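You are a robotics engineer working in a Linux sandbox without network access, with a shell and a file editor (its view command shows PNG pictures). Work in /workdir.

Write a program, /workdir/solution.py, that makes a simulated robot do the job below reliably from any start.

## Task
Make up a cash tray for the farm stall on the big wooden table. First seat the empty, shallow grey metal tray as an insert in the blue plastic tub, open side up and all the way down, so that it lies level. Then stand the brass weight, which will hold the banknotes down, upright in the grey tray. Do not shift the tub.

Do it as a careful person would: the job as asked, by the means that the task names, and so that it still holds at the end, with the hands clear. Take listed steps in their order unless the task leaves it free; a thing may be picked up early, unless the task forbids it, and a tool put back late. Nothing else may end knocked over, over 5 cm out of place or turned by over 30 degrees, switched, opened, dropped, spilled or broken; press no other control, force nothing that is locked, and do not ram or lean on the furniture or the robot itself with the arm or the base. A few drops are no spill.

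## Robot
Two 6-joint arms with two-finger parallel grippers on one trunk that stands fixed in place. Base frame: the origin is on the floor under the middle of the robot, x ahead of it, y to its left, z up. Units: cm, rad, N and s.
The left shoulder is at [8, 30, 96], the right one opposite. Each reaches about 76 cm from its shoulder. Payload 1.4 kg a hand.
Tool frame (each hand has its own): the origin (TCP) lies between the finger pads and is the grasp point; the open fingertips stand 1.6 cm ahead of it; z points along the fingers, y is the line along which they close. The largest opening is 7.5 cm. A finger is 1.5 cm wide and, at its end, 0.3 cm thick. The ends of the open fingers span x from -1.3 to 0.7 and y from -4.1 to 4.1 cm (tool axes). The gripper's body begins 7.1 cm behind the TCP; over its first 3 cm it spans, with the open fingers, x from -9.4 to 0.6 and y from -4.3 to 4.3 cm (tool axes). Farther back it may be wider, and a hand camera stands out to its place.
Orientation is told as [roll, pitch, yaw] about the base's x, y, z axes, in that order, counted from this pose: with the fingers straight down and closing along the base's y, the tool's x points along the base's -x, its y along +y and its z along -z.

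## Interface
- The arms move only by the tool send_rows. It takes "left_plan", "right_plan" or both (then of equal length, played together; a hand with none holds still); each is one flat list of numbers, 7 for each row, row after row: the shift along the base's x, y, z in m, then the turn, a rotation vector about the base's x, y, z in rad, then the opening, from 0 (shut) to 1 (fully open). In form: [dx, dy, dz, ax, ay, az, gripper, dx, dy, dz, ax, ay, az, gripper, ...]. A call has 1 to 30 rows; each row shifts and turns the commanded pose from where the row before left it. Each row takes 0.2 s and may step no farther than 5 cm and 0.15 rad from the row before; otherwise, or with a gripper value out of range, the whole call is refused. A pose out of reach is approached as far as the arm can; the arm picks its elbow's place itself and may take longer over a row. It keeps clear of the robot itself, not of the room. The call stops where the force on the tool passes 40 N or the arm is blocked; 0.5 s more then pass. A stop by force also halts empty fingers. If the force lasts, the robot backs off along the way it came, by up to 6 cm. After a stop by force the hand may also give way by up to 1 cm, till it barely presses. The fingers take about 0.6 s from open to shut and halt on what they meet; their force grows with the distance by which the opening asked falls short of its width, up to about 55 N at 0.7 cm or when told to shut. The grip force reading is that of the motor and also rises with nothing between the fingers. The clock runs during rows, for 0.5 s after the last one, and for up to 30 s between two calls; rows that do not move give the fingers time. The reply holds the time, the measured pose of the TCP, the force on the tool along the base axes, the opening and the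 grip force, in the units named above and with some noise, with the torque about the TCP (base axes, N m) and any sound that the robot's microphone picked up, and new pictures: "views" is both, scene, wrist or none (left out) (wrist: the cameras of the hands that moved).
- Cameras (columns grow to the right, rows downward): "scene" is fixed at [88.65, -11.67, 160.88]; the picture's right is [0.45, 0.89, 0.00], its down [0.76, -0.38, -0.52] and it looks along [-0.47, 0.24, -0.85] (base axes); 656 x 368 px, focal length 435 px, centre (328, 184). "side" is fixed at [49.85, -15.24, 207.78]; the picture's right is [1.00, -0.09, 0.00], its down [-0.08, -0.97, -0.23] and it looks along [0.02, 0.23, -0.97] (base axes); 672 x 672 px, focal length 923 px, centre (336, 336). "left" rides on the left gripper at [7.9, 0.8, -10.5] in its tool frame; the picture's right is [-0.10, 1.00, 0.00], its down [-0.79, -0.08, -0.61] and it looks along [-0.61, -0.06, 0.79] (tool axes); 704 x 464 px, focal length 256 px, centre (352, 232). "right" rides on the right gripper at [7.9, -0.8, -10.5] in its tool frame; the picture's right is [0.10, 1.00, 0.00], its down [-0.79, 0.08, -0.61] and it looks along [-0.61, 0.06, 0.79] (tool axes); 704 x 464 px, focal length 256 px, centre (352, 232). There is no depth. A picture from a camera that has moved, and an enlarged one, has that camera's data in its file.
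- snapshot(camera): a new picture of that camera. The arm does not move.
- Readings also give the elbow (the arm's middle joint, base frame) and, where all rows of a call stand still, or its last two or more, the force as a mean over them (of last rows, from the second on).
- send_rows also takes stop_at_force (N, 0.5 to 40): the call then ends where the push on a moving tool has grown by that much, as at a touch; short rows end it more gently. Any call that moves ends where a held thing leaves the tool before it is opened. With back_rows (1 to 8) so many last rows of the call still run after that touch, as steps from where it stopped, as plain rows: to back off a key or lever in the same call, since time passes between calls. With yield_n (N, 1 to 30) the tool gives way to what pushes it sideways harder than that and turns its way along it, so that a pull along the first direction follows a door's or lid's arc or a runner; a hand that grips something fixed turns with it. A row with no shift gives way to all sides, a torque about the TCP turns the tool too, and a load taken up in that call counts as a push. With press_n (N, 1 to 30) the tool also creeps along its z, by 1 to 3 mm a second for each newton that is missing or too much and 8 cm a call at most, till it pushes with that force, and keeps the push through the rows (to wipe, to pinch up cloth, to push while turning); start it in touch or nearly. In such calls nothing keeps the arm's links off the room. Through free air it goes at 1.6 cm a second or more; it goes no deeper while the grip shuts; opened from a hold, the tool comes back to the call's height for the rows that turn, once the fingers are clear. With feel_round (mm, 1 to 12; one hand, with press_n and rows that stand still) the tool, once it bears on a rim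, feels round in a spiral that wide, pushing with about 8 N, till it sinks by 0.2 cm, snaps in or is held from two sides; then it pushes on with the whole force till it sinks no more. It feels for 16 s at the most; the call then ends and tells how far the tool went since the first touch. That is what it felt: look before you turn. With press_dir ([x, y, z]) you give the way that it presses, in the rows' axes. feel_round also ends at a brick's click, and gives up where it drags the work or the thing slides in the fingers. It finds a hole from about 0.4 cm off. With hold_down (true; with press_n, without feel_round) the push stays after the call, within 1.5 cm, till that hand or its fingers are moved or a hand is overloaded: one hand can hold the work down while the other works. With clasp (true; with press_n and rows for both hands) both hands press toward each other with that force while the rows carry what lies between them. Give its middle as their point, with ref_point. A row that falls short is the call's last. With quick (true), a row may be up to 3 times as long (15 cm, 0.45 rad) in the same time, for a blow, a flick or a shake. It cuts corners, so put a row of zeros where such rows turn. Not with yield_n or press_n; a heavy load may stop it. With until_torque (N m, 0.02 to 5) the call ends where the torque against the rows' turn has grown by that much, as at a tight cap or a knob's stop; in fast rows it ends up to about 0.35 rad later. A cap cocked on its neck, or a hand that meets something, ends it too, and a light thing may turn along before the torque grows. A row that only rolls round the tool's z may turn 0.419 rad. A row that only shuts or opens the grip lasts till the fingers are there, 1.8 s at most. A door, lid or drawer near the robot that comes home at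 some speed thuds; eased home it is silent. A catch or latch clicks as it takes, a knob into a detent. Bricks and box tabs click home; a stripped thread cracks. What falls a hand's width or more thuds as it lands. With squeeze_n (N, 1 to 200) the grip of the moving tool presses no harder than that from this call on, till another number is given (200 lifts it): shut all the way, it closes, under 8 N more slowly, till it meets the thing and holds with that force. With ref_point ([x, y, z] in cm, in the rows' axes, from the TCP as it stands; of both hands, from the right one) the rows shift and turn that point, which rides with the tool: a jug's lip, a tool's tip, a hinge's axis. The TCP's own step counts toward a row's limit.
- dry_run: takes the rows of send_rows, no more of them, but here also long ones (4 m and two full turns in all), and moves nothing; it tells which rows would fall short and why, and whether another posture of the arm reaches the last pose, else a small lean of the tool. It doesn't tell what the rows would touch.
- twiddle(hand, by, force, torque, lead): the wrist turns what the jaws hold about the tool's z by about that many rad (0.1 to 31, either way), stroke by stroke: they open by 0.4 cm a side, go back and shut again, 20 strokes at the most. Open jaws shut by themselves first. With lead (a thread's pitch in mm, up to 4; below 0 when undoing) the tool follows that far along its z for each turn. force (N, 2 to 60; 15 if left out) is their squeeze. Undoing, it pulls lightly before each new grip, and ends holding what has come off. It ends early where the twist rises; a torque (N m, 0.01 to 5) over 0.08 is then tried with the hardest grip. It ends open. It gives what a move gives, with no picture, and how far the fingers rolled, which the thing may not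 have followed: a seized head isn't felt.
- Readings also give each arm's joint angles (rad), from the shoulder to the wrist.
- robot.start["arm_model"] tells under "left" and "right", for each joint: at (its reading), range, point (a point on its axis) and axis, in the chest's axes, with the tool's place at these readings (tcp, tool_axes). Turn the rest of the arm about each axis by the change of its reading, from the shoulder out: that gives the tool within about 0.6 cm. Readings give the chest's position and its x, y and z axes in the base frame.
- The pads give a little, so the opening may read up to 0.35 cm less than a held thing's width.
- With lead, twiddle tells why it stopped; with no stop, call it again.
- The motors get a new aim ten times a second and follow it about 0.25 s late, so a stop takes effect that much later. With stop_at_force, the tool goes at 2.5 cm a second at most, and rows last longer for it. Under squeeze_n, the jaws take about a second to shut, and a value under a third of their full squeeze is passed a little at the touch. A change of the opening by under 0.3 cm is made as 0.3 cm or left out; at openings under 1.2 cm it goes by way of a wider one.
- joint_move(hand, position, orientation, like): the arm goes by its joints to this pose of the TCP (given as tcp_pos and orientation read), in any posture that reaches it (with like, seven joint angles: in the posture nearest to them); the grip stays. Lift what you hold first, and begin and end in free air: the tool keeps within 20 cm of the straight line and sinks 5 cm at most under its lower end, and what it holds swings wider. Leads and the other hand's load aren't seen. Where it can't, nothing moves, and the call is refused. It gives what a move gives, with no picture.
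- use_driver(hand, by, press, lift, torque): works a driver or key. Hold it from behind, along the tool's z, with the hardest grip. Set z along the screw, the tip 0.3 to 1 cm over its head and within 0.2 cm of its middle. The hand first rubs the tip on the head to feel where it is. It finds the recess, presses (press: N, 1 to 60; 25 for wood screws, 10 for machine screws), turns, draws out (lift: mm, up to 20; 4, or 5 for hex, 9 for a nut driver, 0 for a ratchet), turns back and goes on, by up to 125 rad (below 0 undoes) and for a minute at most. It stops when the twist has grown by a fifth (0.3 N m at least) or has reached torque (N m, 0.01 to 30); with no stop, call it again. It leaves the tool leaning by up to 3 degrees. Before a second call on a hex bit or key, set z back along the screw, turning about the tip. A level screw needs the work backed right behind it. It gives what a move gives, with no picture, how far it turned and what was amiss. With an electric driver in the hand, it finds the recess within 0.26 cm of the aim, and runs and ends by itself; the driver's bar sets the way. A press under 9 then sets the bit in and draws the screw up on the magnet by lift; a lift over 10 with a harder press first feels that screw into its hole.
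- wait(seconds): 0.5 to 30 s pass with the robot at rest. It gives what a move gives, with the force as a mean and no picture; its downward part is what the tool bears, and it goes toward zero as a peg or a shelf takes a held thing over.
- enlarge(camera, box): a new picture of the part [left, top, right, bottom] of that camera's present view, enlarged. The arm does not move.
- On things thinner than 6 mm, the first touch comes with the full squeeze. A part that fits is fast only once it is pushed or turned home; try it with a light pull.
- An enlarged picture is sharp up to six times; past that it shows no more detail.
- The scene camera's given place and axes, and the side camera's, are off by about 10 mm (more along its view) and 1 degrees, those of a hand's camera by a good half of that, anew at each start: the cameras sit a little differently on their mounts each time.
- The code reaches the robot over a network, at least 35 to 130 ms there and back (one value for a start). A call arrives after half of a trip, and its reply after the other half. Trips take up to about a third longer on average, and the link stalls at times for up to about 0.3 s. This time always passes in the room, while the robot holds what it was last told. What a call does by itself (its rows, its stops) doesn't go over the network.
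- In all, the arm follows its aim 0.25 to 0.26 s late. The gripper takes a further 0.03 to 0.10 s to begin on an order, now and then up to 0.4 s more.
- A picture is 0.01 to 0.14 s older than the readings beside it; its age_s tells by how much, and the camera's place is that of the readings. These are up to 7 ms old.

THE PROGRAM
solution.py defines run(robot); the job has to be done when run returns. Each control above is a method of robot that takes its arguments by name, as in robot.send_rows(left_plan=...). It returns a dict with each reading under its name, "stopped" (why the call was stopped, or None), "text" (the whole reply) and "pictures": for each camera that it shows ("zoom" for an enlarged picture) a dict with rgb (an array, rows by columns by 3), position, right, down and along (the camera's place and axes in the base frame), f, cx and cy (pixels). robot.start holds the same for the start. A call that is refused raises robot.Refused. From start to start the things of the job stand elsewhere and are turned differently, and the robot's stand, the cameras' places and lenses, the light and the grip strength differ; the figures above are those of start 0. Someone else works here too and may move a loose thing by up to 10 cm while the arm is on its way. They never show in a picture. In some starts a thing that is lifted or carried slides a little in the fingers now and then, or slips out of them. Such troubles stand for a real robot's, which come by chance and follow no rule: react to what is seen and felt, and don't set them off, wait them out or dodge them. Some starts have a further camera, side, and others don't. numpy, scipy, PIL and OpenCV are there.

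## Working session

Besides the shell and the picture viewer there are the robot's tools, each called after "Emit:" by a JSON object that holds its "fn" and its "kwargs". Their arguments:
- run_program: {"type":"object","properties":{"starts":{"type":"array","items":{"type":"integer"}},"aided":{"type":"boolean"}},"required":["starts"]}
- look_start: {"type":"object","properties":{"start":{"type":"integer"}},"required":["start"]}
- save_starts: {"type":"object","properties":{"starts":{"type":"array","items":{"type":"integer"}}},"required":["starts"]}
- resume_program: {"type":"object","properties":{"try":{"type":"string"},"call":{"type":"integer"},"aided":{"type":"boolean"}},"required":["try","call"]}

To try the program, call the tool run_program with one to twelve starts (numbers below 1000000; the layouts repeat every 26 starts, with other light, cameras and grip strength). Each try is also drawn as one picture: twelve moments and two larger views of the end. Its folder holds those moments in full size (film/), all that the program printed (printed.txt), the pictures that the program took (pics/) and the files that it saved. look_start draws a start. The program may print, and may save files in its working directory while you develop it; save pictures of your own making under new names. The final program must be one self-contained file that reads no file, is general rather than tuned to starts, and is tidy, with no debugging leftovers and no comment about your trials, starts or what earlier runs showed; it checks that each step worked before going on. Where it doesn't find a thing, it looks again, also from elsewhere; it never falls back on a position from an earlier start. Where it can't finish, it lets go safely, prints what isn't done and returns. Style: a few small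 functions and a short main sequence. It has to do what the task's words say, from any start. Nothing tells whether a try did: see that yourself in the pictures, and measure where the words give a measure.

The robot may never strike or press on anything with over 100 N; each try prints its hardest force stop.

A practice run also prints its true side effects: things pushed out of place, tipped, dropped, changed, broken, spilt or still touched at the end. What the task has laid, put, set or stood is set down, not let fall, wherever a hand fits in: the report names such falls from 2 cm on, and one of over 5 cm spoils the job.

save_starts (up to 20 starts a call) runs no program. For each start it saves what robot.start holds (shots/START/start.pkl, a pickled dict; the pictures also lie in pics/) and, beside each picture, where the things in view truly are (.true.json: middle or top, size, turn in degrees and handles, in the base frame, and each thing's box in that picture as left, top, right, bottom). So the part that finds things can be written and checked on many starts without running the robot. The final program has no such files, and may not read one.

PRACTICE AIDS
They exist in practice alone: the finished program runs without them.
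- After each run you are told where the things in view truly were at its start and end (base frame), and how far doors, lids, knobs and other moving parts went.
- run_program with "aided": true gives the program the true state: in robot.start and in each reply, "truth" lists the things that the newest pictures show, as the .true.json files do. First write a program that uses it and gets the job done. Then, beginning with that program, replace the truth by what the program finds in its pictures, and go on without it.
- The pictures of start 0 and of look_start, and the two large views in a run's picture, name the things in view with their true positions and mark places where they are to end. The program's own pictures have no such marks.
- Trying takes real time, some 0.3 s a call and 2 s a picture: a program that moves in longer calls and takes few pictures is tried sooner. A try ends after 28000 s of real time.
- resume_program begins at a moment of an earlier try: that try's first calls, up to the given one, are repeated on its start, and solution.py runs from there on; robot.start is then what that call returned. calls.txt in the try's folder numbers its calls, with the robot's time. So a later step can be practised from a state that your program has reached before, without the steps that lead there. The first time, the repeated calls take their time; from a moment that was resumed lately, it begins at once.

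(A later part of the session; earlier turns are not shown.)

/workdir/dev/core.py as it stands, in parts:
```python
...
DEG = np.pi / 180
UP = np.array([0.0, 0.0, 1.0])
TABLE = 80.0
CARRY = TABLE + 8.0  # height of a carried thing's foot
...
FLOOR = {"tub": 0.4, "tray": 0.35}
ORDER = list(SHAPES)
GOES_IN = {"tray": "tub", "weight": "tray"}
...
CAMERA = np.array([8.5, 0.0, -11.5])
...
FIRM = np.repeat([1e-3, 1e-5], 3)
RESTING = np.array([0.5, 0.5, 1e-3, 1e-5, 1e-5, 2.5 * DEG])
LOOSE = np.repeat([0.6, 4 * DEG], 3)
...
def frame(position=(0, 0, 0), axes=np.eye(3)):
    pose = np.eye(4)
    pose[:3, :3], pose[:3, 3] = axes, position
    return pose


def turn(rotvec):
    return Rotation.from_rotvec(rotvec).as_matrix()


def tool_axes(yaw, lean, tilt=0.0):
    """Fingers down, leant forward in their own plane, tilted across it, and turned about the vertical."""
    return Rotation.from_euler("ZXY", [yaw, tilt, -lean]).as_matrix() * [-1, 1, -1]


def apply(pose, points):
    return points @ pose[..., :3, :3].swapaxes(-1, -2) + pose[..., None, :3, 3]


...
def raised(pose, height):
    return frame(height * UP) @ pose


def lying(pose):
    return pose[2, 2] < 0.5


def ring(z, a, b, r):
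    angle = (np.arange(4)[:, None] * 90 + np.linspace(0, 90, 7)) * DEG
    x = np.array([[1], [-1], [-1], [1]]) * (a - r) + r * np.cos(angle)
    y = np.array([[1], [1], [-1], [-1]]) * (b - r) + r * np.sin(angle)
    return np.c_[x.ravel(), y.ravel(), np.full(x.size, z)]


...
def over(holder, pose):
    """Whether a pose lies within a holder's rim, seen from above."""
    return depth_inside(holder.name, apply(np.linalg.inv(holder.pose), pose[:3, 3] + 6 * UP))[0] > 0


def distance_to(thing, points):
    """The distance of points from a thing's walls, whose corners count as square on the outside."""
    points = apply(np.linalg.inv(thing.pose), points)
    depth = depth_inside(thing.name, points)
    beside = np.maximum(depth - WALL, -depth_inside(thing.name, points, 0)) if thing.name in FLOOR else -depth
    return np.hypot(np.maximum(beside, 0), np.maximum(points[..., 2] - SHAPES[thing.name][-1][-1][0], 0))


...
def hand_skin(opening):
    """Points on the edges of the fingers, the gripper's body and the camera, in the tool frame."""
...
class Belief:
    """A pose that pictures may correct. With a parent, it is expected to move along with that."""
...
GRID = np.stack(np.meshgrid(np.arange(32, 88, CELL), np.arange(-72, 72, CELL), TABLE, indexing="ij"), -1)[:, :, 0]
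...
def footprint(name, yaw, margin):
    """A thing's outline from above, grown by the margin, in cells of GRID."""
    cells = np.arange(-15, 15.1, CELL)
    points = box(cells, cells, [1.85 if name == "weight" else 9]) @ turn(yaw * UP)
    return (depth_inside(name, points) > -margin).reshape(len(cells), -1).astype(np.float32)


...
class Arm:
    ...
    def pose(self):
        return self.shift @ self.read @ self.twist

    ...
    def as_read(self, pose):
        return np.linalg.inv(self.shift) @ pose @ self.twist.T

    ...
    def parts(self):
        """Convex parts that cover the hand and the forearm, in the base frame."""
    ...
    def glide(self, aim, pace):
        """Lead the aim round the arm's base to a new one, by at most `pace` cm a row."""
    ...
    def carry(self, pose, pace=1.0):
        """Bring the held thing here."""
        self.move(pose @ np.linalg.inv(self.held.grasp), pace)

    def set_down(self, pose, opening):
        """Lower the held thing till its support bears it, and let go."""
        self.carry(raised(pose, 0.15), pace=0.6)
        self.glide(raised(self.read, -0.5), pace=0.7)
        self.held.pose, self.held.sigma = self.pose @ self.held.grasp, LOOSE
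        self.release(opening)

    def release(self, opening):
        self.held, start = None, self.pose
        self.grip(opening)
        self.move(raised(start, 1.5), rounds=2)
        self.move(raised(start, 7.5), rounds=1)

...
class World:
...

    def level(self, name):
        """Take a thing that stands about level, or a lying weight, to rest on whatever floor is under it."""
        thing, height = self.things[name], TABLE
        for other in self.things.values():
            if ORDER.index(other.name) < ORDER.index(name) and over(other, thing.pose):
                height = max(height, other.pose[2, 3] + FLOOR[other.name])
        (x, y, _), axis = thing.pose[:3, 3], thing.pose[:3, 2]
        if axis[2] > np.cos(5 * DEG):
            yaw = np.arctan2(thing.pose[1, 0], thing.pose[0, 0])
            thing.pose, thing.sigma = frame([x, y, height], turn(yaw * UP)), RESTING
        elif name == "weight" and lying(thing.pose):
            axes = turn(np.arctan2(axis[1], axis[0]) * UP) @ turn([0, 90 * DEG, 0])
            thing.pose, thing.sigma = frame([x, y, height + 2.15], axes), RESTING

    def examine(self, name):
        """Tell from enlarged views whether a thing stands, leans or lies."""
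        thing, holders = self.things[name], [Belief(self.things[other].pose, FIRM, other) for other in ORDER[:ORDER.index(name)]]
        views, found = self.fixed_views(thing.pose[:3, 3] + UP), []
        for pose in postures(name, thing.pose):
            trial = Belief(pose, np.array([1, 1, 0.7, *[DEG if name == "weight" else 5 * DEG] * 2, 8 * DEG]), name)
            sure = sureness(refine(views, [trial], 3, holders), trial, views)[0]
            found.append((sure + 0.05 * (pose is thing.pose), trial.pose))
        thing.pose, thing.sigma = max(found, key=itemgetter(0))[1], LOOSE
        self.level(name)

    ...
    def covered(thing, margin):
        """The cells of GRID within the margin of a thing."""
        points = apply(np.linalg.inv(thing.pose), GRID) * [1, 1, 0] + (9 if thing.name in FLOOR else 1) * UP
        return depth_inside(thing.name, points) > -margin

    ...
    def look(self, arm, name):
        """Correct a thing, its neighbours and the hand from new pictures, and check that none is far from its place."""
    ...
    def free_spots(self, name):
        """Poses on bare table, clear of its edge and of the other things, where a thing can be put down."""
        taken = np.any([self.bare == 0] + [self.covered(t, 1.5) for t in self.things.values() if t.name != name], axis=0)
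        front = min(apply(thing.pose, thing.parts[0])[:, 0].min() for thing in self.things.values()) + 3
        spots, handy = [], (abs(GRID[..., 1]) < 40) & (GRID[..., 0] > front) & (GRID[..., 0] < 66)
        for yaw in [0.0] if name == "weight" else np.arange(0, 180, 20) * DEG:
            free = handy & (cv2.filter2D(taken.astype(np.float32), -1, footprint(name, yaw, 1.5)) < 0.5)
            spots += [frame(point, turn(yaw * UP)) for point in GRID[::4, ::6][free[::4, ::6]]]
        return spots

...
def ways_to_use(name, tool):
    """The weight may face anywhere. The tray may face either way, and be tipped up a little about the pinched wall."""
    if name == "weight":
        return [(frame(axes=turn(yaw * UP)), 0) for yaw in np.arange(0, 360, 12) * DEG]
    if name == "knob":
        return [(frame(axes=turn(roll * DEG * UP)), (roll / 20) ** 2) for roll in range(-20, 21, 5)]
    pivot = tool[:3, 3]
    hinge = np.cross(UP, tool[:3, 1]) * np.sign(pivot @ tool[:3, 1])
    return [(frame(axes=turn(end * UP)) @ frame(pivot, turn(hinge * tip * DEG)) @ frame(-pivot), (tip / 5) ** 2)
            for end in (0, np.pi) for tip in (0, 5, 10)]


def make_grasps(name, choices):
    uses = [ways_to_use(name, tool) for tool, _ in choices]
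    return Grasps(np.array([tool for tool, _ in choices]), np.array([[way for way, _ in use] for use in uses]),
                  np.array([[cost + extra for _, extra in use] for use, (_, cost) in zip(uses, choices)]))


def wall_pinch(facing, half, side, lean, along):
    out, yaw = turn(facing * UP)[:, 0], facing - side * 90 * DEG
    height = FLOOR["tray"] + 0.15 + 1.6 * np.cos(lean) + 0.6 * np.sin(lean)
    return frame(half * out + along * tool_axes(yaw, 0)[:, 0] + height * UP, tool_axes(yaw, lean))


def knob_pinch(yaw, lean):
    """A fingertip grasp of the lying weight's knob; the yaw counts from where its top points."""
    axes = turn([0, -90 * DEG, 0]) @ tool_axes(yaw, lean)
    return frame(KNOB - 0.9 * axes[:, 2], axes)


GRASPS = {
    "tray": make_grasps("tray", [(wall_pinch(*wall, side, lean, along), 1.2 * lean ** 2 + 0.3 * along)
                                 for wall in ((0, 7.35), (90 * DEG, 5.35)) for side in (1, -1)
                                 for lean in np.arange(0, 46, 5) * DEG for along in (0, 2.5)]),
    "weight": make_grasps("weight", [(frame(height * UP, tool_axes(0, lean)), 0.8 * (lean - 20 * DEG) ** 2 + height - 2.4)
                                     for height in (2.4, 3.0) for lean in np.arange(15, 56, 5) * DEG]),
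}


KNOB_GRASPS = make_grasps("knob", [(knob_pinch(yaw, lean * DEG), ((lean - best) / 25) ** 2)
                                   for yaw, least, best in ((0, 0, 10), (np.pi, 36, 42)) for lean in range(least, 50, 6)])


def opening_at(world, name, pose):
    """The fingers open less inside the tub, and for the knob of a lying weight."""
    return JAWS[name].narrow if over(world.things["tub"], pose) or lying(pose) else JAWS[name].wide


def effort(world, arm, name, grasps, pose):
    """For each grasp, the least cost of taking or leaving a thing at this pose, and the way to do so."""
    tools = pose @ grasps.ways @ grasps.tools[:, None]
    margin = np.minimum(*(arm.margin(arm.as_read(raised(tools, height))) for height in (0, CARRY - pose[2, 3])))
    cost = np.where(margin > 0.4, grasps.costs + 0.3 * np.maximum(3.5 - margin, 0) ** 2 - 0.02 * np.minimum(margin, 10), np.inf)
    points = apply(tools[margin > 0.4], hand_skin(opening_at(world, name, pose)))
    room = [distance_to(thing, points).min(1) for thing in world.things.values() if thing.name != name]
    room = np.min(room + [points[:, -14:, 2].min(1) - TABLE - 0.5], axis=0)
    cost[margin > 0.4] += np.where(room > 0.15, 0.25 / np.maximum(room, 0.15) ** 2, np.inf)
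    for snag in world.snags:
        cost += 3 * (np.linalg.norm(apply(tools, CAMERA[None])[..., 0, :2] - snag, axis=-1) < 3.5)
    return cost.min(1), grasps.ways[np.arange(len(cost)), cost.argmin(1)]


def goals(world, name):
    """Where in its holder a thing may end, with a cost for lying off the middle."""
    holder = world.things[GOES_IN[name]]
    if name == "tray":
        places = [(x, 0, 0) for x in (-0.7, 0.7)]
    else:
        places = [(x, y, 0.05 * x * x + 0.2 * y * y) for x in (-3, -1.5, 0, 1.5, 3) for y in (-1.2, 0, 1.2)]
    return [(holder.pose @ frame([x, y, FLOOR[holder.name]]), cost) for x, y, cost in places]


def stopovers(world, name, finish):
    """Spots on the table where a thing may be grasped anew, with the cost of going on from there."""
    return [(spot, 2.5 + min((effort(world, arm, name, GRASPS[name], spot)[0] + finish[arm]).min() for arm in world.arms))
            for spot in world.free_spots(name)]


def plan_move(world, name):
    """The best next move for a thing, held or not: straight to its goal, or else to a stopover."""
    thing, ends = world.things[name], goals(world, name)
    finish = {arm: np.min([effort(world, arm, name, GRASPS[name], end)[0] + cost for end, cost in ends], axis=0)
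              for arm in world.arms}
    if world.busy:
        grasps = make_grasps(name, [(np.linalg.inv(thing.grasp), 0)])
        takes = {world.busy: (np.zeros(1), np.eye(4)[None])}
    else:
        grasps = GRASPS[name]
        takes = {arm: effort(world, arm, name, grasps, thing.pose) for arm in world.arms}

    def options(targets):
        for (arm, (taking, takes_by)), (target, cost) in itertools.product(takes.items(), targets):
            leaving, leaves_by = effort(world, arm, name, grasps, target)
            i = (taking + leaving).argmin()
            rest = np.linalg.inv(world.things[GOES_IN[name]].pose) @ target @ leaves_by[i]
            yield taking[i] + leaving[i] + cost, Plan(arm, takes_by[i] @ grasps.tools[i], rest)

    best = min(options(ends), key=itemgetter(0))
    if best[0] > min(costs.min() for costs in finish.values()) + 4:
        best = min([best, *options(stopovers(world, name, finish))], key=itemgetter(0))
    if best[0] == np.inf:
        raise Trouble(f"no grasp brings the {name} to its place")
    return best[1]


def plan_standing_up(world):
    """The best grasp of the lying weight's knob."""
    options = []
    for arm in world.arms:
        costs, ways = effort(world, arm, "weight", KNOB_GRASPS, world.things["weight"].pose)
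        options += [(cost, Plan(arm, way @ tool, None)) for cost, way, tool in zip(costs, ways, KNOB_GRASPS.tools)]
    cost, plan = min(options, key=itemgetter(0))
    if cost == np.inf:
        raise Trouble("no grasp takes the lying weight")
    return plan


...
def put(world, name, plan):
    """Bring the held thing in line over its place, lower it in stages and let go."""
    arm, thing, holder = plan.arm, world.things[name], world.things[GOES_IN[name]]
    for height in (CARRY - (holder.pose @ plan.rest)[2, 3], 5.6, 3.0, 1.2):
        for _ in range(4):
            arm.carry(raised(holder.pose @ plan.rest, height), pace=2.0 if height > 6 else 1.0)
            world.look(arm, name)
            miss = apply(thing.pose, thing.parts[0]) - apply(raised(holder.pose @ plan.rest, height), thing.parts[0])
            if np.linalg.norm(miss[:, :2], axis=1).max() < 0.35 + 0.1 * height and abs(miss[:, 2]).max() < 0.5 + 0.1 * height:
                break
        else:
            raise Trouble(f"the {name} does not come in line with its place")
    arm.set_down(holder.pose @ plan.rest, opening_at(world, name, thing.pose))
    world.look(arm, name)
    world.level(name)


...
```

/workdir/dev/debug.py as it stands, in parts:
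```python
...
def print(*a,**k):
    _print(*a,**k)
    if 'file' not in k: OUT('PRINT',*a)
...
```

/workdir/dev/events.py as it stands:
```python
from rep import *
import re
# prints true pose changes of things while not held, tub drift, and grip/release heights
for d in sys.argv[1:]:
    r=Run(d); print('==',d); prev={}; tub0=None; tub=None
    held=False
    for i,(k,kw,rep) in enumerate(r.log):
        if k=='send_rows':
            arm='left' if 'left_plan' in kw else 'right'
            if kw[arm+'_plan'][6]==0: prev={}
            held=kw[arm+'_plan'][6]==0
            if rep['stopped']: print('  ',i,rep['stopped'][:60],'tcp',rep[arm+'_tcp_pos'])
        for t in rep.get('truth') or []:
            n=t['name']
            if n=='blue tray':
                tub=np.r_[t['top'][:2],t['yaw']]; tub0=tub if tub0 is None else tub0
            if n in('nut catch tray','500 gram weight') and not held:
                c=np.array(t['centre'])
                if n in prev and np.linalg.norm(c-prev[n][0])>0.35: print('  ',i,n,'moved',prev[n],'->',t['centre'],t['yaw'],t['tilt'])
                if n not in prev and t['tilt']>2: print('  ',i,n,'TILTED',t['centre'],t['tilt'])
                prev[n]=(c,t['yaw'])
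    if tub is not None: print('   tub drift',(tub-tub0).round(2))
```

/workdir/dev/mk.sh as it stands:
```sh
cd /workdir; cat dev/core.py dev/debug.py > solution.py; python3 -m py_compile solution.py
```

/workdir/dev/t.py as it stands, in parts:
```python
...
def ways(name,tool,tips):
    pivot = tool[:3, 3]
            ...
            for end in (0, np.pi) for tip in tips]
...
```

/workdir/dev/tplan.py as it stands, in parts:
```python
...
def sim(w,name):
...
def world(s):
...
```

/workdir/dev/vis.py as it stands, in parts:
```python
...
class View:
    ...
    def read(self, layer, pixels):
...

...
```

```bash
cd /workdir; python3 - <<'EOF'
s=open('dev/core.py').read()
def rep(a,b):
    global s
    assert s.count(a)==1,(s.count(a),a)
    s=s.replace(a,b)
rep('''def ring(z, a, b, r):''','''def standing(pose, height):
    """The pose made level, at this height."""
    return frame([*pose[:2, 3], height], turn(np.arctan2(pose[1, 0], pose[0, 0]) * UP))


def ring(z, a, b, r):''')
rep('''    def set_down(self, pose, opening):
        """Lower the held thing till its support bears it, and let go."""
        self.carry(raised(pose, 0.15), pace=0.6)
        self.glide(raised(self.read, -0.5), pace=0.7)
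        self.held.pose, self.held.sigma = self.pose @ self.held.grasp, LOOSE
        self.release(opening)
''','''    def set_down(self, pose, opening, supported=True):
        """Lower the held thing to the pose, let what supports it there take it over, and let go."""
        self.carry(raised(pose, 0.15), pace=0.6)
        if supported:
            self.glide(raised(self.read, -0.5), pace=0.7)
        self.release(opening)
''')
rep('''    def level(self, name):
        """Take a thing that stands about level, or a lying weight, to rest on whatever floor is under it."""
        thing, height = self.things[name], TABLE
        for other in self.things.values():
            if ORDER.index(other.name) < ORDER.index(name) and over(other, thing.pose):
                height = max(height, other.pose[2, 3] + FLOOR[other.name])
        (x, y, _), axis = thing.pose[:3, 3], thing.pose[:3, 2]
        if axis[2] > np.cos(5 * DEG):
            yaw = np.arctan2(thing.pose[1, 0], thing.pose[0, 0])
            thing.pose, thing.sigma = frame([x, y, height], turn(yaw * UP)), RESTING
        elif name == "weight" and lying(thing.pose):
            axes = turn(np.arctan2(axis[1], axis[0]) * UP) @ turn([0, 90 * DEG, 0])
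            thing.pose, thing.sigma = frame([x, y, height + 2.15], axes), RESTING
''','''    def holders(self, name):
        """The things that this one may be in."""
        return [self.things[other] for other in ORDER[:ORDER.index(name)] if other in self.things]

    def floor(self, name, pose):
        """The height of what a thing at this pose would rest on."""
        return max([TABLE] + [holder.pose[2, 3] + FLOOR[holder.name] for holder in self.holders(name) if over(holder, pose)])

    def level(self, name):
        """Take a thing that stands about level, or a lying weight, to rest on the floor under it."""
        thing = self.things[name]
        height, axis = self.floor(name, thing.pose), thing.pose[:3, 2]
        if axis[2] > np.cos(5 * DEG):
            thing.pose, thing.sigma = standing(thing.pose, height), RESTING
        elif name == "weight" and lying(thing.pose):
            axes = turn(np.arctan2(axis[1], axis[0]) * UP) @ turn([0, 90 * DEG, 0])
            thing.pose, thing.sigma = frame([*thing.pose[:2, 3], height + 2.15], axes), RESTING
''')
rep('''        thing, holders = self.things[name], [Belief(self.things[other].pose, FIRM, other) for other in ORDER[:ORDER.index(name)]]
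''','''        thing, holders = self.things[name], self.holders(name)
''')
rep('''frame(-pivot), (tip / 5) ** 2)
            for end in (0, np.pi) for tip in (0, 5, 10)]''','''frame(-pivot), (tip / 7) ** 2)
            for end in (0, np.pi) for tip in (0, 5, 10, 15)]''')
rep('''The tray may face either way, and be tipped up a little about the pinched wall."""''','''The tray may face either way, and be left tipped up about the pinched wall."""''')
rep('''def effort(world, arm, name, grasps, pose):
    """For each grasp, the least cost of taking or leaving a thing at this pose, and the way to do so."""
    tools = pose @ grasps.ways @ grasps.tools[:, None]
    margin = np.minimum(*(arm.margin(arm.as_read(raised(tools, height))) for height in (0, CARRY - pose[2, 3])))
''','''def effort(world, arm, name, grasps, pose, tipping=False):
    """For each grasp, the least cost of taking or leaving a thing at this pose, and the way to do so."""
    tools = pose @ grasps.ways @ grasps.tools[:, None]
    margin = np.minimum(*(arm.margin(arm.as_read(raised(tools, height))) for height in (0, CARRY - pose[2, 3])))
    margin *= tipping | (grasps.ways[..., 2, 2] > np.cos(DEG))
''')
rep('''    """Where in its holder a thing may end, with a cost for lying off the middle."""
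    holder = world.things[GOES_IN[name]]
    if name == "tray":
        places = [(x, 0, 0) for x in (-0.7, 0.7)]
    else:
        places = [(x, y, 0.05 * x * x + 0.2 * y * y) for x in (-3, -1.5, 0, 1.5, 3) for y in (-1.2, 0, 1.2)]
    return [(holder.pose @ frame([x, y, FLOOR[holder.name]]), cost) for x, y, cost in places]
''','''    """Where in its holder a thing may be let go, with a cost for being off the middle or off the floor."""
    holder = world.things[GOES_IN[name]]
    if name == "tray":
        places = [(x, 0, z, 4 * z ** 2) for x in (-0.7, 0.7) for z in (0, 1, 1.7)]
    else:
        places = [(x, y, 0, 0.05 * x * x + 0.2 * y * y) for x in (-3, -1.5, 0, 1.5, 3) for y in (-1.2, 0, 1.2)]
    return [(holder.pose @ frame([x, y, z + FLOOR[holder.name]]), cost) for x, y, z, cost in places]
''')
rep('''np.min([effort(world, arm, name, GRASPS[name], end)[0] + cost for end, cost in ends], axis=0)''','''np.min([effort(world, arm, name, GRASPS[name], end, True)[0] + cost for end, cost in ends], axis=0)''')
rep('''    def options(targets):''','''    def options(targets, tipping):''')
rep('''effort(world, arm, name, grasps, target)''','''effort(world, arm, name, grasps, target, tipping)''')
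rep('''options(ends)''','''options(ends, True)''')
rep('''options(stopovers(world, name, finish))''','''options(stopovers(world, name, finish), False)''')
rep('''    for height in (CARRY - (holder.pose @ plan.rest)[2, 3], 5.6, 3.0, 1.2):
        for _ in range(4):''','''    foot = apply(holder.pose @ plan.rest, thing.parts[0])[:, 2].min()
    for height in np.maximum(np.array([CARRY, TABLE + 6.1, TABLE + 3.5, TABLE + 1.7]) - foot, 0.3):
        for _ in range(4):''')
rep('''    arm.set_down(holder.pose @ plan.rest, opening_at(world, name, thing.pose))
    world.look(arm, name)
''','''    rest = holder.pose @ plan.rest
    floor = world.floor(name, rest)
    arm.set_down(rest, opening_at(world, name, rest), supported=foot < floor + 0.5)
    thing.pose, thing.sigma = standing(rest, floor), LOOSE
    world.look(arm, name)
''')
open('dev/core.py','w').write(s)
EOF
OMP_NUM_THREADS=1 timeout 560 python3 dev/tplan.py
```

```text
0 {'tub': [0.7, -0.1], 'tray': [0.8, -0.2], 'weight': [0.8, 0.3]}
    tray left r=46.5 yaw=-82 lean=35 m=6.5 room=7.9 -> left r=56.4 yaw=-14 lean=35 m=6.2 room=0.7 at [63. 14.] tcp [-7.4  0.   2.2] (0.1s,0.0s)
    weight right r=64.0 yaw=-6 lean=50 m=4.9 room=7.0 -> right r=56.8 yaw=-4 lean=50 m=12.0 room=3.6 at [56. -3.] tcp [0.  0.  2.4] (1.2s,0.6s)
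    weight left r=59.9 yaw=9 lean=45 m=6.9 room=2.2 -> left r=58.6 yaw=-15 lean=45 m=7.8 room=2.0 at [63. 14.] tcp [0.  0.  2.4] (0.1s,0.1s)
1 {'tub': [-0.9, 1.2], 'tray': [-0.7, 1.0], 'weight': [-1.0, 1.4]}
    tray left r=52.6 yaw=-12 lean=25 m=6.0 room=10.6 -> left r=52.5 yaw=-10 lean=25 m=6.0 room=0.9 at [56. 10.] tcp [-7.4  0.   2.2] (0.1s,0.1s)
    weight left r=57.7 yaw=-4 lean=40 m=7.3 room=3.8 -> left r=54.2 yaw=-11 lean=40 m=10.4 room=2.5 at [56. 10.] tcp [0.  0.  2.4] (0.3s,0.2s)
2 {'tub': [-0.5, -0.5], 'tray': [-0.5, -0.8], 'weight': [-0.4, -0.4]}
    tray left r=59.9 yaw=-10 lean=40 m=5.0 room=8.2 -> left r=44.9 yaw=-45 lean=40 m=16.0 room=9.0 at [54. 21.] tcp [0.  5.4 2.1] (3.8s,2.4s)
    tray left r=44.4 yaw=33 lean=45 m=19.9 room=14.0 -> left r=55.6 yaw=56 lean=45 m=4.6 room=0.4 at [59. -1.] tcp [7.4 0.  2.1] (0.1s,0.0s)
    weight right r=42.6 yaw=69 lean=45 m=13.5 room=7.8 -> right r=60.7 yaw=-5 lean=45 m=6.1 room=2.0 at [59. -1.] tcp [0.  0.  2.4] (0.2s,0.1s)
3 {'tub': [-0.1, 0.3], 'tray': [0.0, 0.2], 'weight': [-0.1, 0.4]}
    tray left r=51.9 yaw=-38 lean=25 m=5.5 room=7.4 -> left r=51.3 yaw=11 lean=25 m=7.3 room=8.5 at [56. 36.] tcp [-7.4  0.   2.2] (1.8s,1.0s)
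    tray left r=50.5 yaw=-5 lean=35 m=12.4 room=22.8 -> left r=53.0 yaw=58 lean=35 m=4.7 room=0.7 at [59.  4.] tcp [7.4 0.  2.2] (0.1s,0.0s)
    weight right r=49.8 yaw=-16 lean=45 m=16.5 room=12.6 -> right r=62.9 yaw=-3 lean=45 m=4.1 room=2.0 at [59.  4.] tcp [0.  0.  2.4] (0.2s,0.1s)
4 {'tub': [-0.8, -0.2], 'tray': [-0.7, -0.7], 'weight': [-1.0, -0.2]}
    tray left r=54.3 yaw=37 lean=35 m=6.5 room=15.7 -> left r=57.2 yaw=29 lean=35 m=4.4 room=0.7 at [64. 12.] tcp [7.4 0.  2.2] (0.0s,0.0s)
    weight right r=52.1 yaw=16 lean=40 m=12.3 room=18.0 -> right r=59.1 yaw=12 lean=40 m=5.7 room=2.2 at [60. -6.] tcp [0.  0.  2.4] (0.6s,0.4s)
    weight left r=64.9 yaw=10 lean=50 m=3.8 room=1.4 -> left r=61.1 yaw=29 lean=50 m=5.7 room=1.4 at [64. 12.] tcp [0.  0.  2.4] (0.1s,0.1s)
5 {'tub': [-0.7, 0.5], 'tray': [-0.4, 0.4], 'weight': [-0.7, 0.9]}
    tray left r=52.0 yaw=-0 lean=25 m=6.7 room=23.4 -> left r=52.2 yaw=6 lean=25 m=6.4 room=0.9 at [54.  6.] tcp [7.4 0.  2.2] (0.1s,0.1s)
    weight right r=44.7 yaw=-2 lean=40 m=20.0 room=10.6 -> right r=59.4 yaw=-8 lean=40 m=5.4 room=1.2 at [54.  6.] tcp [0.  0.  2.4] (0.3s,0.1s)
6 {'tub': [-0.6, 0.0], 'tray': [-0.7, -0.2], 'weight': [-0.4, -0.1]}
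    tray left r=52.9 yaw=21 lean=35 m=9.3 room=12.3 -> left r=56.4 yaw=16 lean=35 m=6.1 room=0.7 at [61.  9.] tcp [7.4 0.  2.2] (0.1s,0.0s)
    weight left r=61.6 yaw=0 lean=45 m=5.5 room=9.5 -> left r=58.9 yaw=17 lean=45 m=7.4 room=2.0 at [61.  9.] tcp [0.  0.  2.4] (0.2s,0.1s)
7 {'tub': [-0.6, 0.0], 'tray': [-0.2, -0.0], 'weight': [-0.5, 0.3]}
    tray left r=44.1 yaw=-7 lean=40 m=20.6 room=19.5 -> left r=54.5 yaw=55 lean=40 m=4.8 room=0.6 at [59. -0.] tcp [7.4 0.  2.1] (0.1s,0.0s)
    weight right r=50.8 yaw=-35 lean=45 m=13.4 room=2.7 -> right r=60.3 yaw=-7 lean=45 m=6.5 room=2.0 at [59. -0.] tcp [0.  0.  2.4] (0.2s,0.1s)
8 {'tub': [0.8, -0.0], 'tray': [0.9, -0.1], 'weight': [0.8, 0.2]}
    tray left r=45.9 yaw=-31 lean=20 m=9.9 room=2.7 -> left r=50.0 yaw=-74 lean=20 m=5.4 room=0.6 at [60. 10.] tcp [-7.4  0.   2.2] (0.1s,0.0s)
    weight left r=61.9 yaw=-2 lean=45 m=5.1 room=9.9 -> left r=57.3 yaw=14 lean=45 m=9.2 room=1.5 at [60. 10.] tcp [0.  0.  2.4] (0.2s,0.1s)
9 {'tub': [-1.4, -0.4], 'tray': [-1.3, -0.5], 'weight': [-1.4, -0.0]}
    tray left r=48.6 yaw=-12 lean=25 m=9.8 room=5.5 -> left r=49.5 yaw=-61 lean=25 m=5.6 room=0.9 at [55.  2.] tcp [-7.4  0.   2.2] (0.1s,0.1s)
    weight right r=49.7 yaw=29 lean=40 m=13.6 room=13.5 -> right r=58.3 yaw=22 lean=40 m=5.6 room=1.5 at [55.  2.] tcp [0.  0.  2.4] (0.3s,0.1s)
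10 {'tub': [-0.6, -0.1], 'tray': [-0.6, -0.3], 'weight': [-0.5, -0.1]}
    tray left r=47.7 yaw=-31 lean=25 m=9.9 room=5.7 -> left r=52.1 yaw=-36 lean=25 m=5.2 room=0.9 at [58.  7.] tcp [-7.4  0.   2.2] (0.1s,0.0s)
    weight right r=51.2 yaw=35 lean=45 m=13.0 room=1.9 -> right r=62.3 yaw=0 lean=45 m=4.7 room=1.2 at [57.  6.] tcp [0.  0.  2.4] (0.2s,0.1s)
11 {'tub': [0.7, 0.3], 'tray': [0.8, 0.1], 'weight': [0.9, 0.1]}
    tray left r=53.1 yaw=35 lean=35 m=7.9 room=17.6 -> left r=57.0 yaw=4 lean=35 m=6.0 room=14.8 at [60.  9.] tcp [7.4 0.  2.2] (1.4s,0.8s)
    tray right r=59.7 yaw=-43 lean=45 m=3.5 room=1.7 -> right r=52.4 yaw=-10 lean=45 m=14.1 room=0.5 at [ 60. -12.] tcp [-7.3  2.5  2.1] (1.4s,0.8s)
    weight right r=53.3 yaw=-4 lean=35 m=9.6 room=8.1 -> right r=56.6 yaw=-11 lean=35 m=6.1 room=3.1 at [ 60. -12.] tcp [0.  0.  2.4] (0.2s,0.1s)
12 {'tub': [0.1, 1.5], 'tray': [-0.2, 1.3], 'weight': [0.4, 0.9]}
    tray left r=51.6 yaw=-43 lean=30 m=6.8 room=15.9 -> left r=53.0 yaw=30 lean=30 m=6.7 room=1.7 at [52.  9.] tcp [0.  5.4 2.2] (3.1s,1.8s)
    tray right r=54.9 yaw=45 lean=35 m=4.9 room=2.4 -> right r=49.9 yaw=54 lean=35 m=8.2 room=0.7 at [ 59. -11.] tcp [7.4 0.  2.2] (0.1s,0.0s)
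    weight right r=48.5 yaw=23 lean=35 m=13.4 room=6.6 -> right r=56.1 yaw=29 lean=35 m=5.4 room=1.9 at [ 59. -11.] tcp [0.  0.  2.4] (0.2s,0.1s)
```

```bash
cd /workdir; cat > dev/trand.py <<'EOF'
from tplan import *
rng=np.random.default_rng(int(sys.argv[1])); mode=sys.argv[2]; N=int(sys.argv[3])
def fits(w,n):
    t=w.things[n]; c=w.covered(t,0.0)
    if (w.bare[c]==0).mean()>0.03: return False
    return not any((c&w.covered(o,0.8)).any() for o in w.things.values() if o is not t)
yawof=lambda T:np.arctan2(T[1,0],T[0,0])
for s in range(int(sys.argv[1])%2,13,2):
    r,w=world(s); P={n:t.pose for n,t in w.things.items()}
    edge=GRID[:,0,0][(w.bare[:,110:180].mean(1)>0.8).argmax()]
    print('layout',s,'edge',edge,flush=True)
    for k in range(N):
        for _ in range(2000):
            for n in P: w.things[n].pose=P[n]
            if mode=='move':
                for n in('tray','weight'):
                    a=rng.uniform(0,7); d=rng.uniform(4,10)
                    w.things[n].pose=frame(P[n][:3,3]+[d*np.cos(a),d*np.sin(a),0],turn((yawof(P[n])+rng.uniform(-.3,.3))*UP))
            else:
                y=rng.uniform(-14,14)
                w.things['tub'].pose=frame([rng.uniform(54,65),y,80],turn(rng.uniform(0,7)*UP))
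                w.things['tray'].pose=frame([rng.uniform(50,68),y+rng.uniform(18,34),80],turn(rng.uniform(0,7)*UP))
                w.things['weight'].pose=frame([rng.uniform(47,66),y-rng.uniform(15,35),80])
            if all(fits(w,n) for n in P): break
        else: continue
        d={n:(t.pose[:2,3].round().tolist(),round(yawof(t.pose)/DEG)%180) for n,t in w.things.items()}
        a=sim(w,'tray'); b=sim(w,'weight') if 'FAIL' not in a[-1] else ['-']
        bad='FAIL' in a[-1]+b[-1]
        print('BAD' if bad else 'ok',len(a),len(b),d if bad else '',(a,b) if bad else '',flush=True)
EOF
(OMP_NUM_THREADS=1 timeout 570 python3 dev/trand.py 0 move 10 > /tmp/r0.txt 2>&1 &) ; OMP_NUM_THREADS=1 timeout 570 python3 dev/trand.py 1 move 10 > /tmp/r1.txt 2>&1; sleep 5; grep -hv ^ok /tmp/r0.txt /tmp/r1.txt | cut -c1-400; grep -h ^ok /tmp/r[01].txt | sort | uniq -c
```

```text
layout 0 edge 50.5
BAD 1 1 {'tub': ([62.0, 14.0], 54), 'tray': ([64.0, 33.0], 19), 'weight': ([70.0, -2.0], 2)} (['left r=50.7 yaw=-71 lean=35 m=4.5 room=3.6 -> left r=56.4 yaw=-14 lean=35 m=6.2 room=0.7 at [63. 14.] tcp [-7.4  0.   2.2] (0.1s,0.0s)'], ['FAIL'])
BAD 1 1 {'tub': ([62.0, 14.0], 54), 'tray': ([56.0, 40.0], 175), 'weight': ([72.0, -4.0], 5)} (['left r=44.3 yaw=72 lean=45 m=11.3 room=10.1 -> left r=61.0 yaw=-26 lean=45 m=4.6 room=0.4 at [62. 13.] tcp [-7.4  0.   2.1] (0.1s,0.0s)'], ['FAIL'])
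BAD 1 1 {'tub': ([62.0, 14.0], 54), 'tray': ([61.0, 43.0], 7), 'weight': ([73.0, -5.0], 15)} (['left r=49.7 yaw=82 lean=45 m=3.4 room=5.1 -> left r=61.0 yaw=-26 lean=45 m=4.6 room=0.4 at [62. 13.] tcp [-7.4  0.   2.1] (0.1s,0.0s)'], ['FAIL'])
BAD 2 1 {'tub': ([62.0, 14.0], 54), 'tray': ([69.0, 36.0], 175), 'weight': ([77.0, -13.0], 16)} (['left r=62.7 yaw=-6 lean=45 m=4.3 room=1.2 -> left r=53.6 yaw=35 lean=45 m=10.7 room=4.5 at [56. 39.] tcp [-0.  -5.4  2.1] (1.3s,0.8s)', 'left r=44.6 yaw=-56 lean=35 m=13.2 room=11.4 -> left r=56.4 yaw=-14 lean=35 m=6.2 room=0.7 at [63. 14.] tcp [-7.4  0.   2.2] (0.1s,0.0s)'], ['FAIL'])
BAD 2 1 {'tub': ([62.0, 14.0], 54), 'tray': ([68.0, 36.0], 15), 'weight': ([75.0, -9.0], 163)} (['left r=61.4 yaw=4 lean=45 m=5.6 room=9.8 -> left r=48.4 yaw=24 lean=45 m=17.2 room=14.9 at [56. 39.] tcp [0.  5.4 2.1] (1.2s,0.8s)', 'left r=44.6 yaw=-56 lean=35 m=13.2 room=11.4 -> left r=56.4 yaw=-14 lean=35 m=6.2 room=0.7 at [63. 14.] tcp [-7.4  0.   2.2] (0.1s,0.0s)'], ['FAIL'])
layout 2 edge 45.0
BAD 1 1 {'tub': ([59.0, -1.0], 120), 'tray': ([74.0, 27.0], 177), 'weight': ([53.0, -27.0], 167)} (['FAIL'], ['-'])
layout 4 edge 32.0
layout 6 edge 45.0
layout 8 edge 46.5
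layout 1 edge 44.0
layout 3 edge 48.5
layout 5 edge 44.5
layout 7 edge 45.0
layout 9 edge 44.0
layout 11 edge 51.5
     64 ok 1 1  
      9 ok 1 2  
     21 ok 2 1  
      5 ok 2 2  
      1 ok 3 1  
```

```bash
cd /workdir; python3 dev/events.py runs/00[6-9]_* runs/01* 2>&1 | grep -E "moved|==" | grep -B1 moved | grep -v "^--" | cut -c1-130 | head -90
```

```text
(no output)
```

```bash
cd /workdir; (OMP_NUM_THREADS=1 timeout 570 python3 dev/trand.py 2 new 8 > /tmp/r0.txt 2>&1 &) ; OMP_NUM_THREADS=1 timeout 570 python3 dev/trand.py 3 new 9 > /tmp/r1.txt 2>&1; sleep 5; grep -hv ^ok /tmp/r0.txt /tmp/r1.txt | cut -c1-400; grep -h ^ok /tmp/r[01].txt | sort | uniq -c
```

```text
layout 1 edge 44.0
layout 3 edge 48.5
layout 5 edge 44.5
layout 7 edge 45.0
layout 9 edge 44.0
layout 11 edge 51.5
BAD 1 1 {'tub': ([62.0, -4.0], 157), 'tray': ([58.0, 19.0], 39), 'weight': ([53.0, -36.0], 0)} (['FAIL'], ['-'])
     37 ok 1 1  
      1 ok 1 2  
     14 ok 2 1  
      1 ok 3 1  grep: /tmp/r0.txt: binary file matches
grep: /tmp/r0.txt: binary file matches
```

```bash
cd /workdir; ps aux | grep trand | head; grep -av ^ok /tmp/r0.txt | tr -d '\0' | cut -c1-300;  grep -a ^ok /tmp/r0.txt | sort | uniq -c; for d in runs/0*; do [ -f $d/log.pkl ] && python3 dev/events.py $d 2>/dev/null | grep moved | sed "s|^|$d|" | cut -c1-140; done
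```

```text
agent     4473  0.0  0.0   4320  2672 ?        S    07:56   0:00 grep trand
layout 0 edge 50.5
layout 2 edge 45.0
layout 4 edge 32.0
layout 6 edge 45.0
layout 8 edge 46.5
layout 10 edge 44.5
layout 12 edge 44.0
ok 2 1  
     35 ok 1 1  
      4 ok 1 2  
     25 ok 2 1  
      1 ok 3 1  
runs/008_start4   76 nut catch tray moved (array([62.9, 43.7, 81. ]), -121.0) -> [61.6, 35.5, 81.0] -122.0 0
runs/008_start6   31 nut catch tray moved (array([62.6, 32.5, 81. ]), 30.0) -> [63.0, 32.6, 81.0] 29.0 0
runs/008_start7   110 nut catch tray moved (array([50. , 29.9, 81. ]), -4.0) -> [55.3, 21.5, 81.0] -4.0 0
runs/010_start0   24 nut catch tray moved (array([58.9, 34.2, 81. ]), 101.0) -> [61.3, 34.5, 81.0] 101.0 0
runs/010_start0   25 nut catch tray moved (array([61.3, 34.5, 81. ]), 101.0) -> [64.7, 34.8, 81.0] 101.0 0
runs/010_start0   26 nut catch tray moved (array([64.7, 34.8, 81. ]), 101.0) -> [65.1, 34.9, 81.0] 101.0 0
runs/010_start0   27 nut catch tray moved (array([65.1, 34.9, 81. ]), 101.0) -> [67.5, 35.2, 81.0] 101.0 0
runs/010_start11   30 nut catch tray moved (array([61. , 15.4, 81. ]), -154.0) -> [60.9, 14.9, 81.0] -154.0 0
runs/010_start11   31 nut catch tray moved (array([60.9, 14.9, 81. ]), -154.0) -> [59.6, 7.9, 81.0] -154.0 0
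runs/010_start3   23 nut catch tray moved (array([62.5, 34.1, 81. ]), 140.0) -> [62.8, 33.7, 81.0] 140.0 0
runs/010_start3   24 nut catch tray moved (array([62.8, 33.7, 81. ]), 140.0) -> [67.5, 27.1, 81.0] 141.0 0
runs/010_start7   97 500 gram weight moved (array([ 56.4, -20.8,  83. ]), 81.0) -> [62.0, -18.7, 83.0] 80.0 0
runs/010_start7   98 500 gram weight moved (array([ 62. , -18.7,  83. ]), 80.0) -> [63.6, -18.1, 83.0] 80.0 0
runs/011_start28   27 nut catch tray moved (array([67.6, 28.7, 81. ]), 73.0) -> [66.6, 36.4, 81.0] 80.0 0
runs/011_start30   28 nut catch tray moved (array([64. , 44.7, 81. ]), -123.0) -> [72.0, 43.4, 81.0] -123.0 0
runs/011_start31   95 500 gram weight moved (array([ 50.2, -20.4,  83. ]), -30.0) -> [48.9, -26.1, 83.0] -28.0 0
runs/011_start34   25 nut catch tray moved (array([55.2, 31.4, 81. ]), 143.0) -> [59.1, 28.8, 81.0] 144.0 0
runs/011_start34   26 nut catch tray moved (array([59.1, 28.8, 81. ]), 144.0) -> [60.0, 28.1, 81.0] 145.0 0
runs/011_start34   28 nut catch tray moved (array([60.1, 28.1, 81. ]), 145.0) -> [60.6, 27.7, 81.0] 145.0 0
runs/011_start34   29 nut catch tray moved (array([60.6, 27.7, 81. ]), 145.0) -> [61.3, 27.2, 81.0] 145.0 0
runs/011_start35   28 nut catch tray moved (array([57.7, 26. , 81. ]), 155.0) -> [63.7, 32.7, 81.0] 156.0 0
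runs/011_start36   121 nut catch tray moved (array([58.6,  7.3, 81.4]), 114.0) -> [58.8, 7.6, 81.4] 114.0 0
runs/011_start37   92 nut catch tray moved (array([58. ,  8.9, 81. ]), 170.0) -> [63.2, 6.7, 81.0] 169.0 0
runs/012_start36   45 500 gram weight moved (array([49.2, -9.1, 83. ]), -22.0) -> [50.3, -9.1, 83.0] -22.0 0
runs/012_start36   46 500 gram weight moved (array([50.3, -9.1, 83. ]), -22.0) -> [56.3, -8.7, 83.0] -27.0 0
```

```bash
cd /workdir; python3 - <<'EOF'
s=open('dev/core.py').read()
def rep(a,b):
    global s
    assert s.count(a)==1,(s.count(a),a)
    s=s.replace(a,b)
i=s.index('def effort('); j=s.index('def goals(')
s=s[:i]+'''def effort(world, arm, name, grasps, pose, taking):
    """For each grasp, the least cost of taking or leaving a thing at this pose, and the way to do so."""
    tools = pose @ grasps.ways @ grasps.tools[:, None]
    low, high = (arm.margin(arm.as_read(raised(tools, height))) for height in (0, CARRY - pose[2, 3]))
    margin = np.minimum(low, high)
    if taking:  # the thing is level, and may be drawn in a little as it rises
        fit = (low > 0.4) & (high > -1.2) & (grasps.ways[..., 2, 2] > np.cos(DEG))
    else:
        fit = margin > 0.4
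    cost = np.where(fit, grasps.costs + 0.3 * np.maximum(3.5 - margin, 0) ** 2 - 0.02 * np.minimum(margin, 10), np.inf)
    points = apply(tools[fit], hand_skin(opening_at(world, name, pose)))
    room = [distance_to(thing, points).min(1) for thing in world.things.values() if thing.name != name]
    room = np.min(room + [points[:, -14:, 2].min(1) - TABLE - 0.3], axis=0)
    cost[fit] += np.where(room > 0.15, 0.25 / np.maximum(room, 0.15) ** 2, np.inf)
    for snag in world.snags:
        cost += 3 * (np.linalg.norm(apply(tools, CAMERA[None])[..., 0, :2] - snag, axis=-1) < 3.5)
    return cost.min(1), grasps.ways[np.arange(len(cost)), cost.argmin(1)]


'''+s[j:]
rep('''min((effort(world, arm, name, GRASPS[name], spot)[0] + finish[arm]).min() for arm in world.arms))''','''min((effort(world, arm, name, GRASPS[name], spot, True)[0] + finish[arm]).min() for arm in finish))''')
rep('GRASPS[name], end, True)','GRASPS[name], end, False)')
rep('effort(world, arm, name, grasps, thing.pose)','effort(world, arm, name, grasps, thing.pose, True)')
rep('def options(targets, tipping):','def options(targets):')
rep('grasps, target, tipping)','grasps, target, False)')
rep('options(ends, True)','options(ends)')
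rep('finish), False)]','finish))]')
rep('KNOB_GRASPS, world.things["weight"].pose)','KNOB_GRASPS, world.things["weight"].pose, True)')
rep('''    return [(spot, 2.5 + min((effort(world, arm, name, GRASPS[name], spot, True)[0] + finish[arm]).min() for arm in finish))
            for spot in world.free_spots(name)]
''','''    for spot in world.free_spots(name):
        cost = min((effort(world, arm, name, GRASPS[name], spot, True)[0] + finish[arm]).min() for arm in world.arms)
        if cost < np.inf:
            yield spot, cost + 2.5
''')
i=s.index('GRASPS = {'); j=s.index('def opening_at')
s=s[:i]+'''GRASPS = {
    "tray": make_grasps("tray", [(wall_pinch(facing, half, side, lean, along), 1.2 * lean ** 2 + 0.12 * along ** 2)
                                 for facing, half, alongs in ((0, 7.35, (0, 2.5)), (90 * DEG, 5.35, (0, 2.5, 4.5)))
                                 for along in alongs for side in (1, -1) for lean in np.arange(0, 51, 5) * DEG]),
    "weight": make_grasps("weight", [(frame(height * UP, tool_axes(0, lean)), 0.8 * (lean - 20 * DEG) ** 2 + height - 2.4)
                                     for height, leans in ((2.4, (15, 51)), (3.0, (15, 56)), (5.4, (55, 66)))
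                                     for lean in np.arange(*leans, 5) * DEG]),
}
KNOB_GRASPS = make_grasps("knob", [(knob_pinch(yaw, lean * DEG), ((lean - best) / 25) ** 2)
                                   for yaw, least, best in ((0, 0, 10), (np.pi, 36, 42)) for lean in range(least, 50, 6)])


'''+s[j:]
rep('footprint(name, yaw, 1.5)) < 0.5)','footprint(name, yaw, 1.0)) < 0.5)')
open('dev/core.py','w').write(s)
EOF
cat > dev/t.py <<'EOF'
from tplan import *
def case(s,**k):
    r,w=world(s)
    for n,(x,y,yaw) in k.items(): w.things[n].pose=frame([x,y,80],turn(yaw*DEG*UP))
    print(s,k)
    for name in('tray','weight'):
        for l in sim(w,name): print('   ',name,l)
case(2,tray=(74.5,27,177))
case(2,tray=(76,27,90))
case(2,tray=(76,27,135))
case(0,weight=(70,-2,0))
case(0,weight=(73,-5,0))
case(0,weight=(75,-9,0))
case(11,tub=(62,-4,157),tray=(58,19,39),weight=(53,-36,0))
case(11)
EOF
OMP_NUM_THREADS=1 python3 dev/t.py
```

```text
2 {'tray': (74.5, 27, 177)}
    tray left r=66.2 yaw=4 lean=50 m=2.7 room=8.3 -> left r=41.0 yaw=-70 lean=50 m=13.3 room=14.1 at [52. 21.] tcp [2.5 5.4 2. ] (9.0s,3.6s)
    tray left r=44.7 yaw=12 lean=45 m=21.7 room=15.7 -> left r=55.6 yaw=56 lean=45 m=4.6 room=0.4 at [59. -1.] tcp [7.4 0.  2.1] (0.1s,0.1s)
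    weight right r=42.6 yaw=69 lean=45 m=13.5 room=7.8 -> right r=60.7 yaw=-5 lean=45 m=6.1 room=2.0 at [59. -1.] tcp [0.  0.  2.4] (0.2s,0.1s)
2 {'tray': (76, 27, 90)}
    tray left r=67.6 yaw=-4 lean=50 m=1.3 room=19.8 -> left r=49.5 yaw=-28 lean=50 m=17.3 room=14.7 at [54. 21.] tcp [7.3 2.5 2. ] (9.2s,2.9s)
    tray left r=51.7 yaw=-27 lean=45 m=13.6 room=12.6 -> left r=55.6 yaw=56 lean=45 m=4.6 room=0.4 at [59. -1.] tcp [7.4 0.  2.1] (0.1s,0.0s)
    weight right r=42.6 yaw=69 lean=45 m=13.5 room=7.8 -> right r=60.7 yaw=-5 lean=45 m=6.1 room=2.0 at [59. -1.] tcp [0.  0.  2.4] (0.2s,0.1s)
2 {'tray': (76, 27, 135)}
    tray left r=63.0 yaw=45 lean=50 m=1.2 room=7.5 -> left r=49.5 yaw=-28 lean=50 m=17.3 room=14.7 at [54. 21.] tcp [7.3 2.5 2. ] (8.6s,3.4s)
    tray left r=51.7 yaw=-27 lean=45 m=13.6 room=12.6 -> left r=55.6 yaw=56 lean=45 m=4.6 room=0.4 at [59. -1.] tcp [7.4 0.  2.1] (0.1s,0.1s)
    weight right r=42.6 yaw=69 lean=45 m=13.5 room=7.8 -> right r=60.7 yaw=-5 lean=45 m=6.1 room=2.0 at [59. -1.] tcp [0.  0.  2.4] (0.2s,0.1s)
0 {'weight': (70, -2, 0)}
    tray left r=46.5 yaw=-82 lean=35 m=6.5 room=7.9 -> left r=56.4 yaw=-14 lean=35 m=6.2 room=0.7 at [63. 14.] tcp [-7.4  0.   2.2] (0.1s,0.1s)
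    weight right r=69.8 yaw=0 lean=65 m=3.6 room=1.9 -> right r=69.0 yaw=4 lean=65 m=4.3 room=2.2 at [61. 12.] tcp [0.  0.  5.4] (1.5s,0.1s)
0 {'weight': (73, -5, 0)}
    tray left r=46.5 yaw=-82 lean=35 m=6.5 room=7.9 -> left r=56.4 yaw=-14 lean=35 m=6.2 room=0.7 at [63. 14.] tcp [-7.4  0.   2.2] (0.1s,0.1s)
    weight right r=71.5 yaw=4 lean=65 m=1.9 room=4.8 -> right r=69.0 yaw=4 lean=65 m=4.3 room=2.2 at [61. 12.] tcp [0.  0.  5.4] (1.4s,0.1s)
0 {'weight': (75, -9, 0)}
    tray left r=46.5 yaw=-82 lean=35 m=6.5 room=7.9 -> left r=56.4 yaw=-14 lean=35 m=6.2 room=0.7 at [63. 14.] tcp [-7.4  0.   2.2] (0.1s,0.0s)
    weight right r=72.1 yaw=-5 lean=65 m=1.2 room=8.3 -> right r=69.0 yaw=4 lean=65 m=4.3 room=2.2 at [61. 12.] tcp [0.  0.  5.4] (1.3s,0.1s)
11 {'tub': (62, -4, 157), 'tray': (58, 19, 39), 'weight': (53, -36, 0)}
    tray right r=67.6 yaw=-9 lean=50 m=1.2 room=9.1 -> right r=52.1 yaw=71 lean=50 m=4.4 room=1.4 at [ 64. -39.] tcp [-4.5  5.4  2. ] (0.9s,0.8s)
    tray right r=61.7 yaw=-28 lean=45 m=3.7 room=7.4 -> right r=57.5 yaw=37 lean=45 m=6.5 room=0.4 at [63. -4.] tcp [7.4 0.  2.1] (0.1s,0.0s)
    weight right r=47.4 yaw=7 lean=45 m=19.3 room=20.5 -> right r=61.2 yaw=12 lean=45 m=5.4 room=1.1 at [61. -4.] tcp [0.  0.  2.4] (0.2s,0.1s)
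11 {}
    tray left r=53.1 yaw=35 lean=35 m=7.9 room=17.6 -> left r=57.0 yaw=4 lean=35 m=6.0 room=14.8 at [60.  9.] tcp [7.4 0.  2.2] (2.2s,1.0s)
    tray right r=61.6 yaw=-41 lean=45 m=2.0 room=1.1 -> right r=54.9 yaw=-10 lean=45 m=11.9 room=0.4 at [ 60. -12.] tcp [-7.4  0.   2.1] (2.3s,0.1s)
    weight right r=53.3 yaw=-4 lean=35 m=9.6 room=8.1 -> right r=56.6 yaw=-11 lean=35 m=6.1 room=3.1 at [ 60. -12.] tcp [0.  0.  2.4] (0.2s,0.1s)
```

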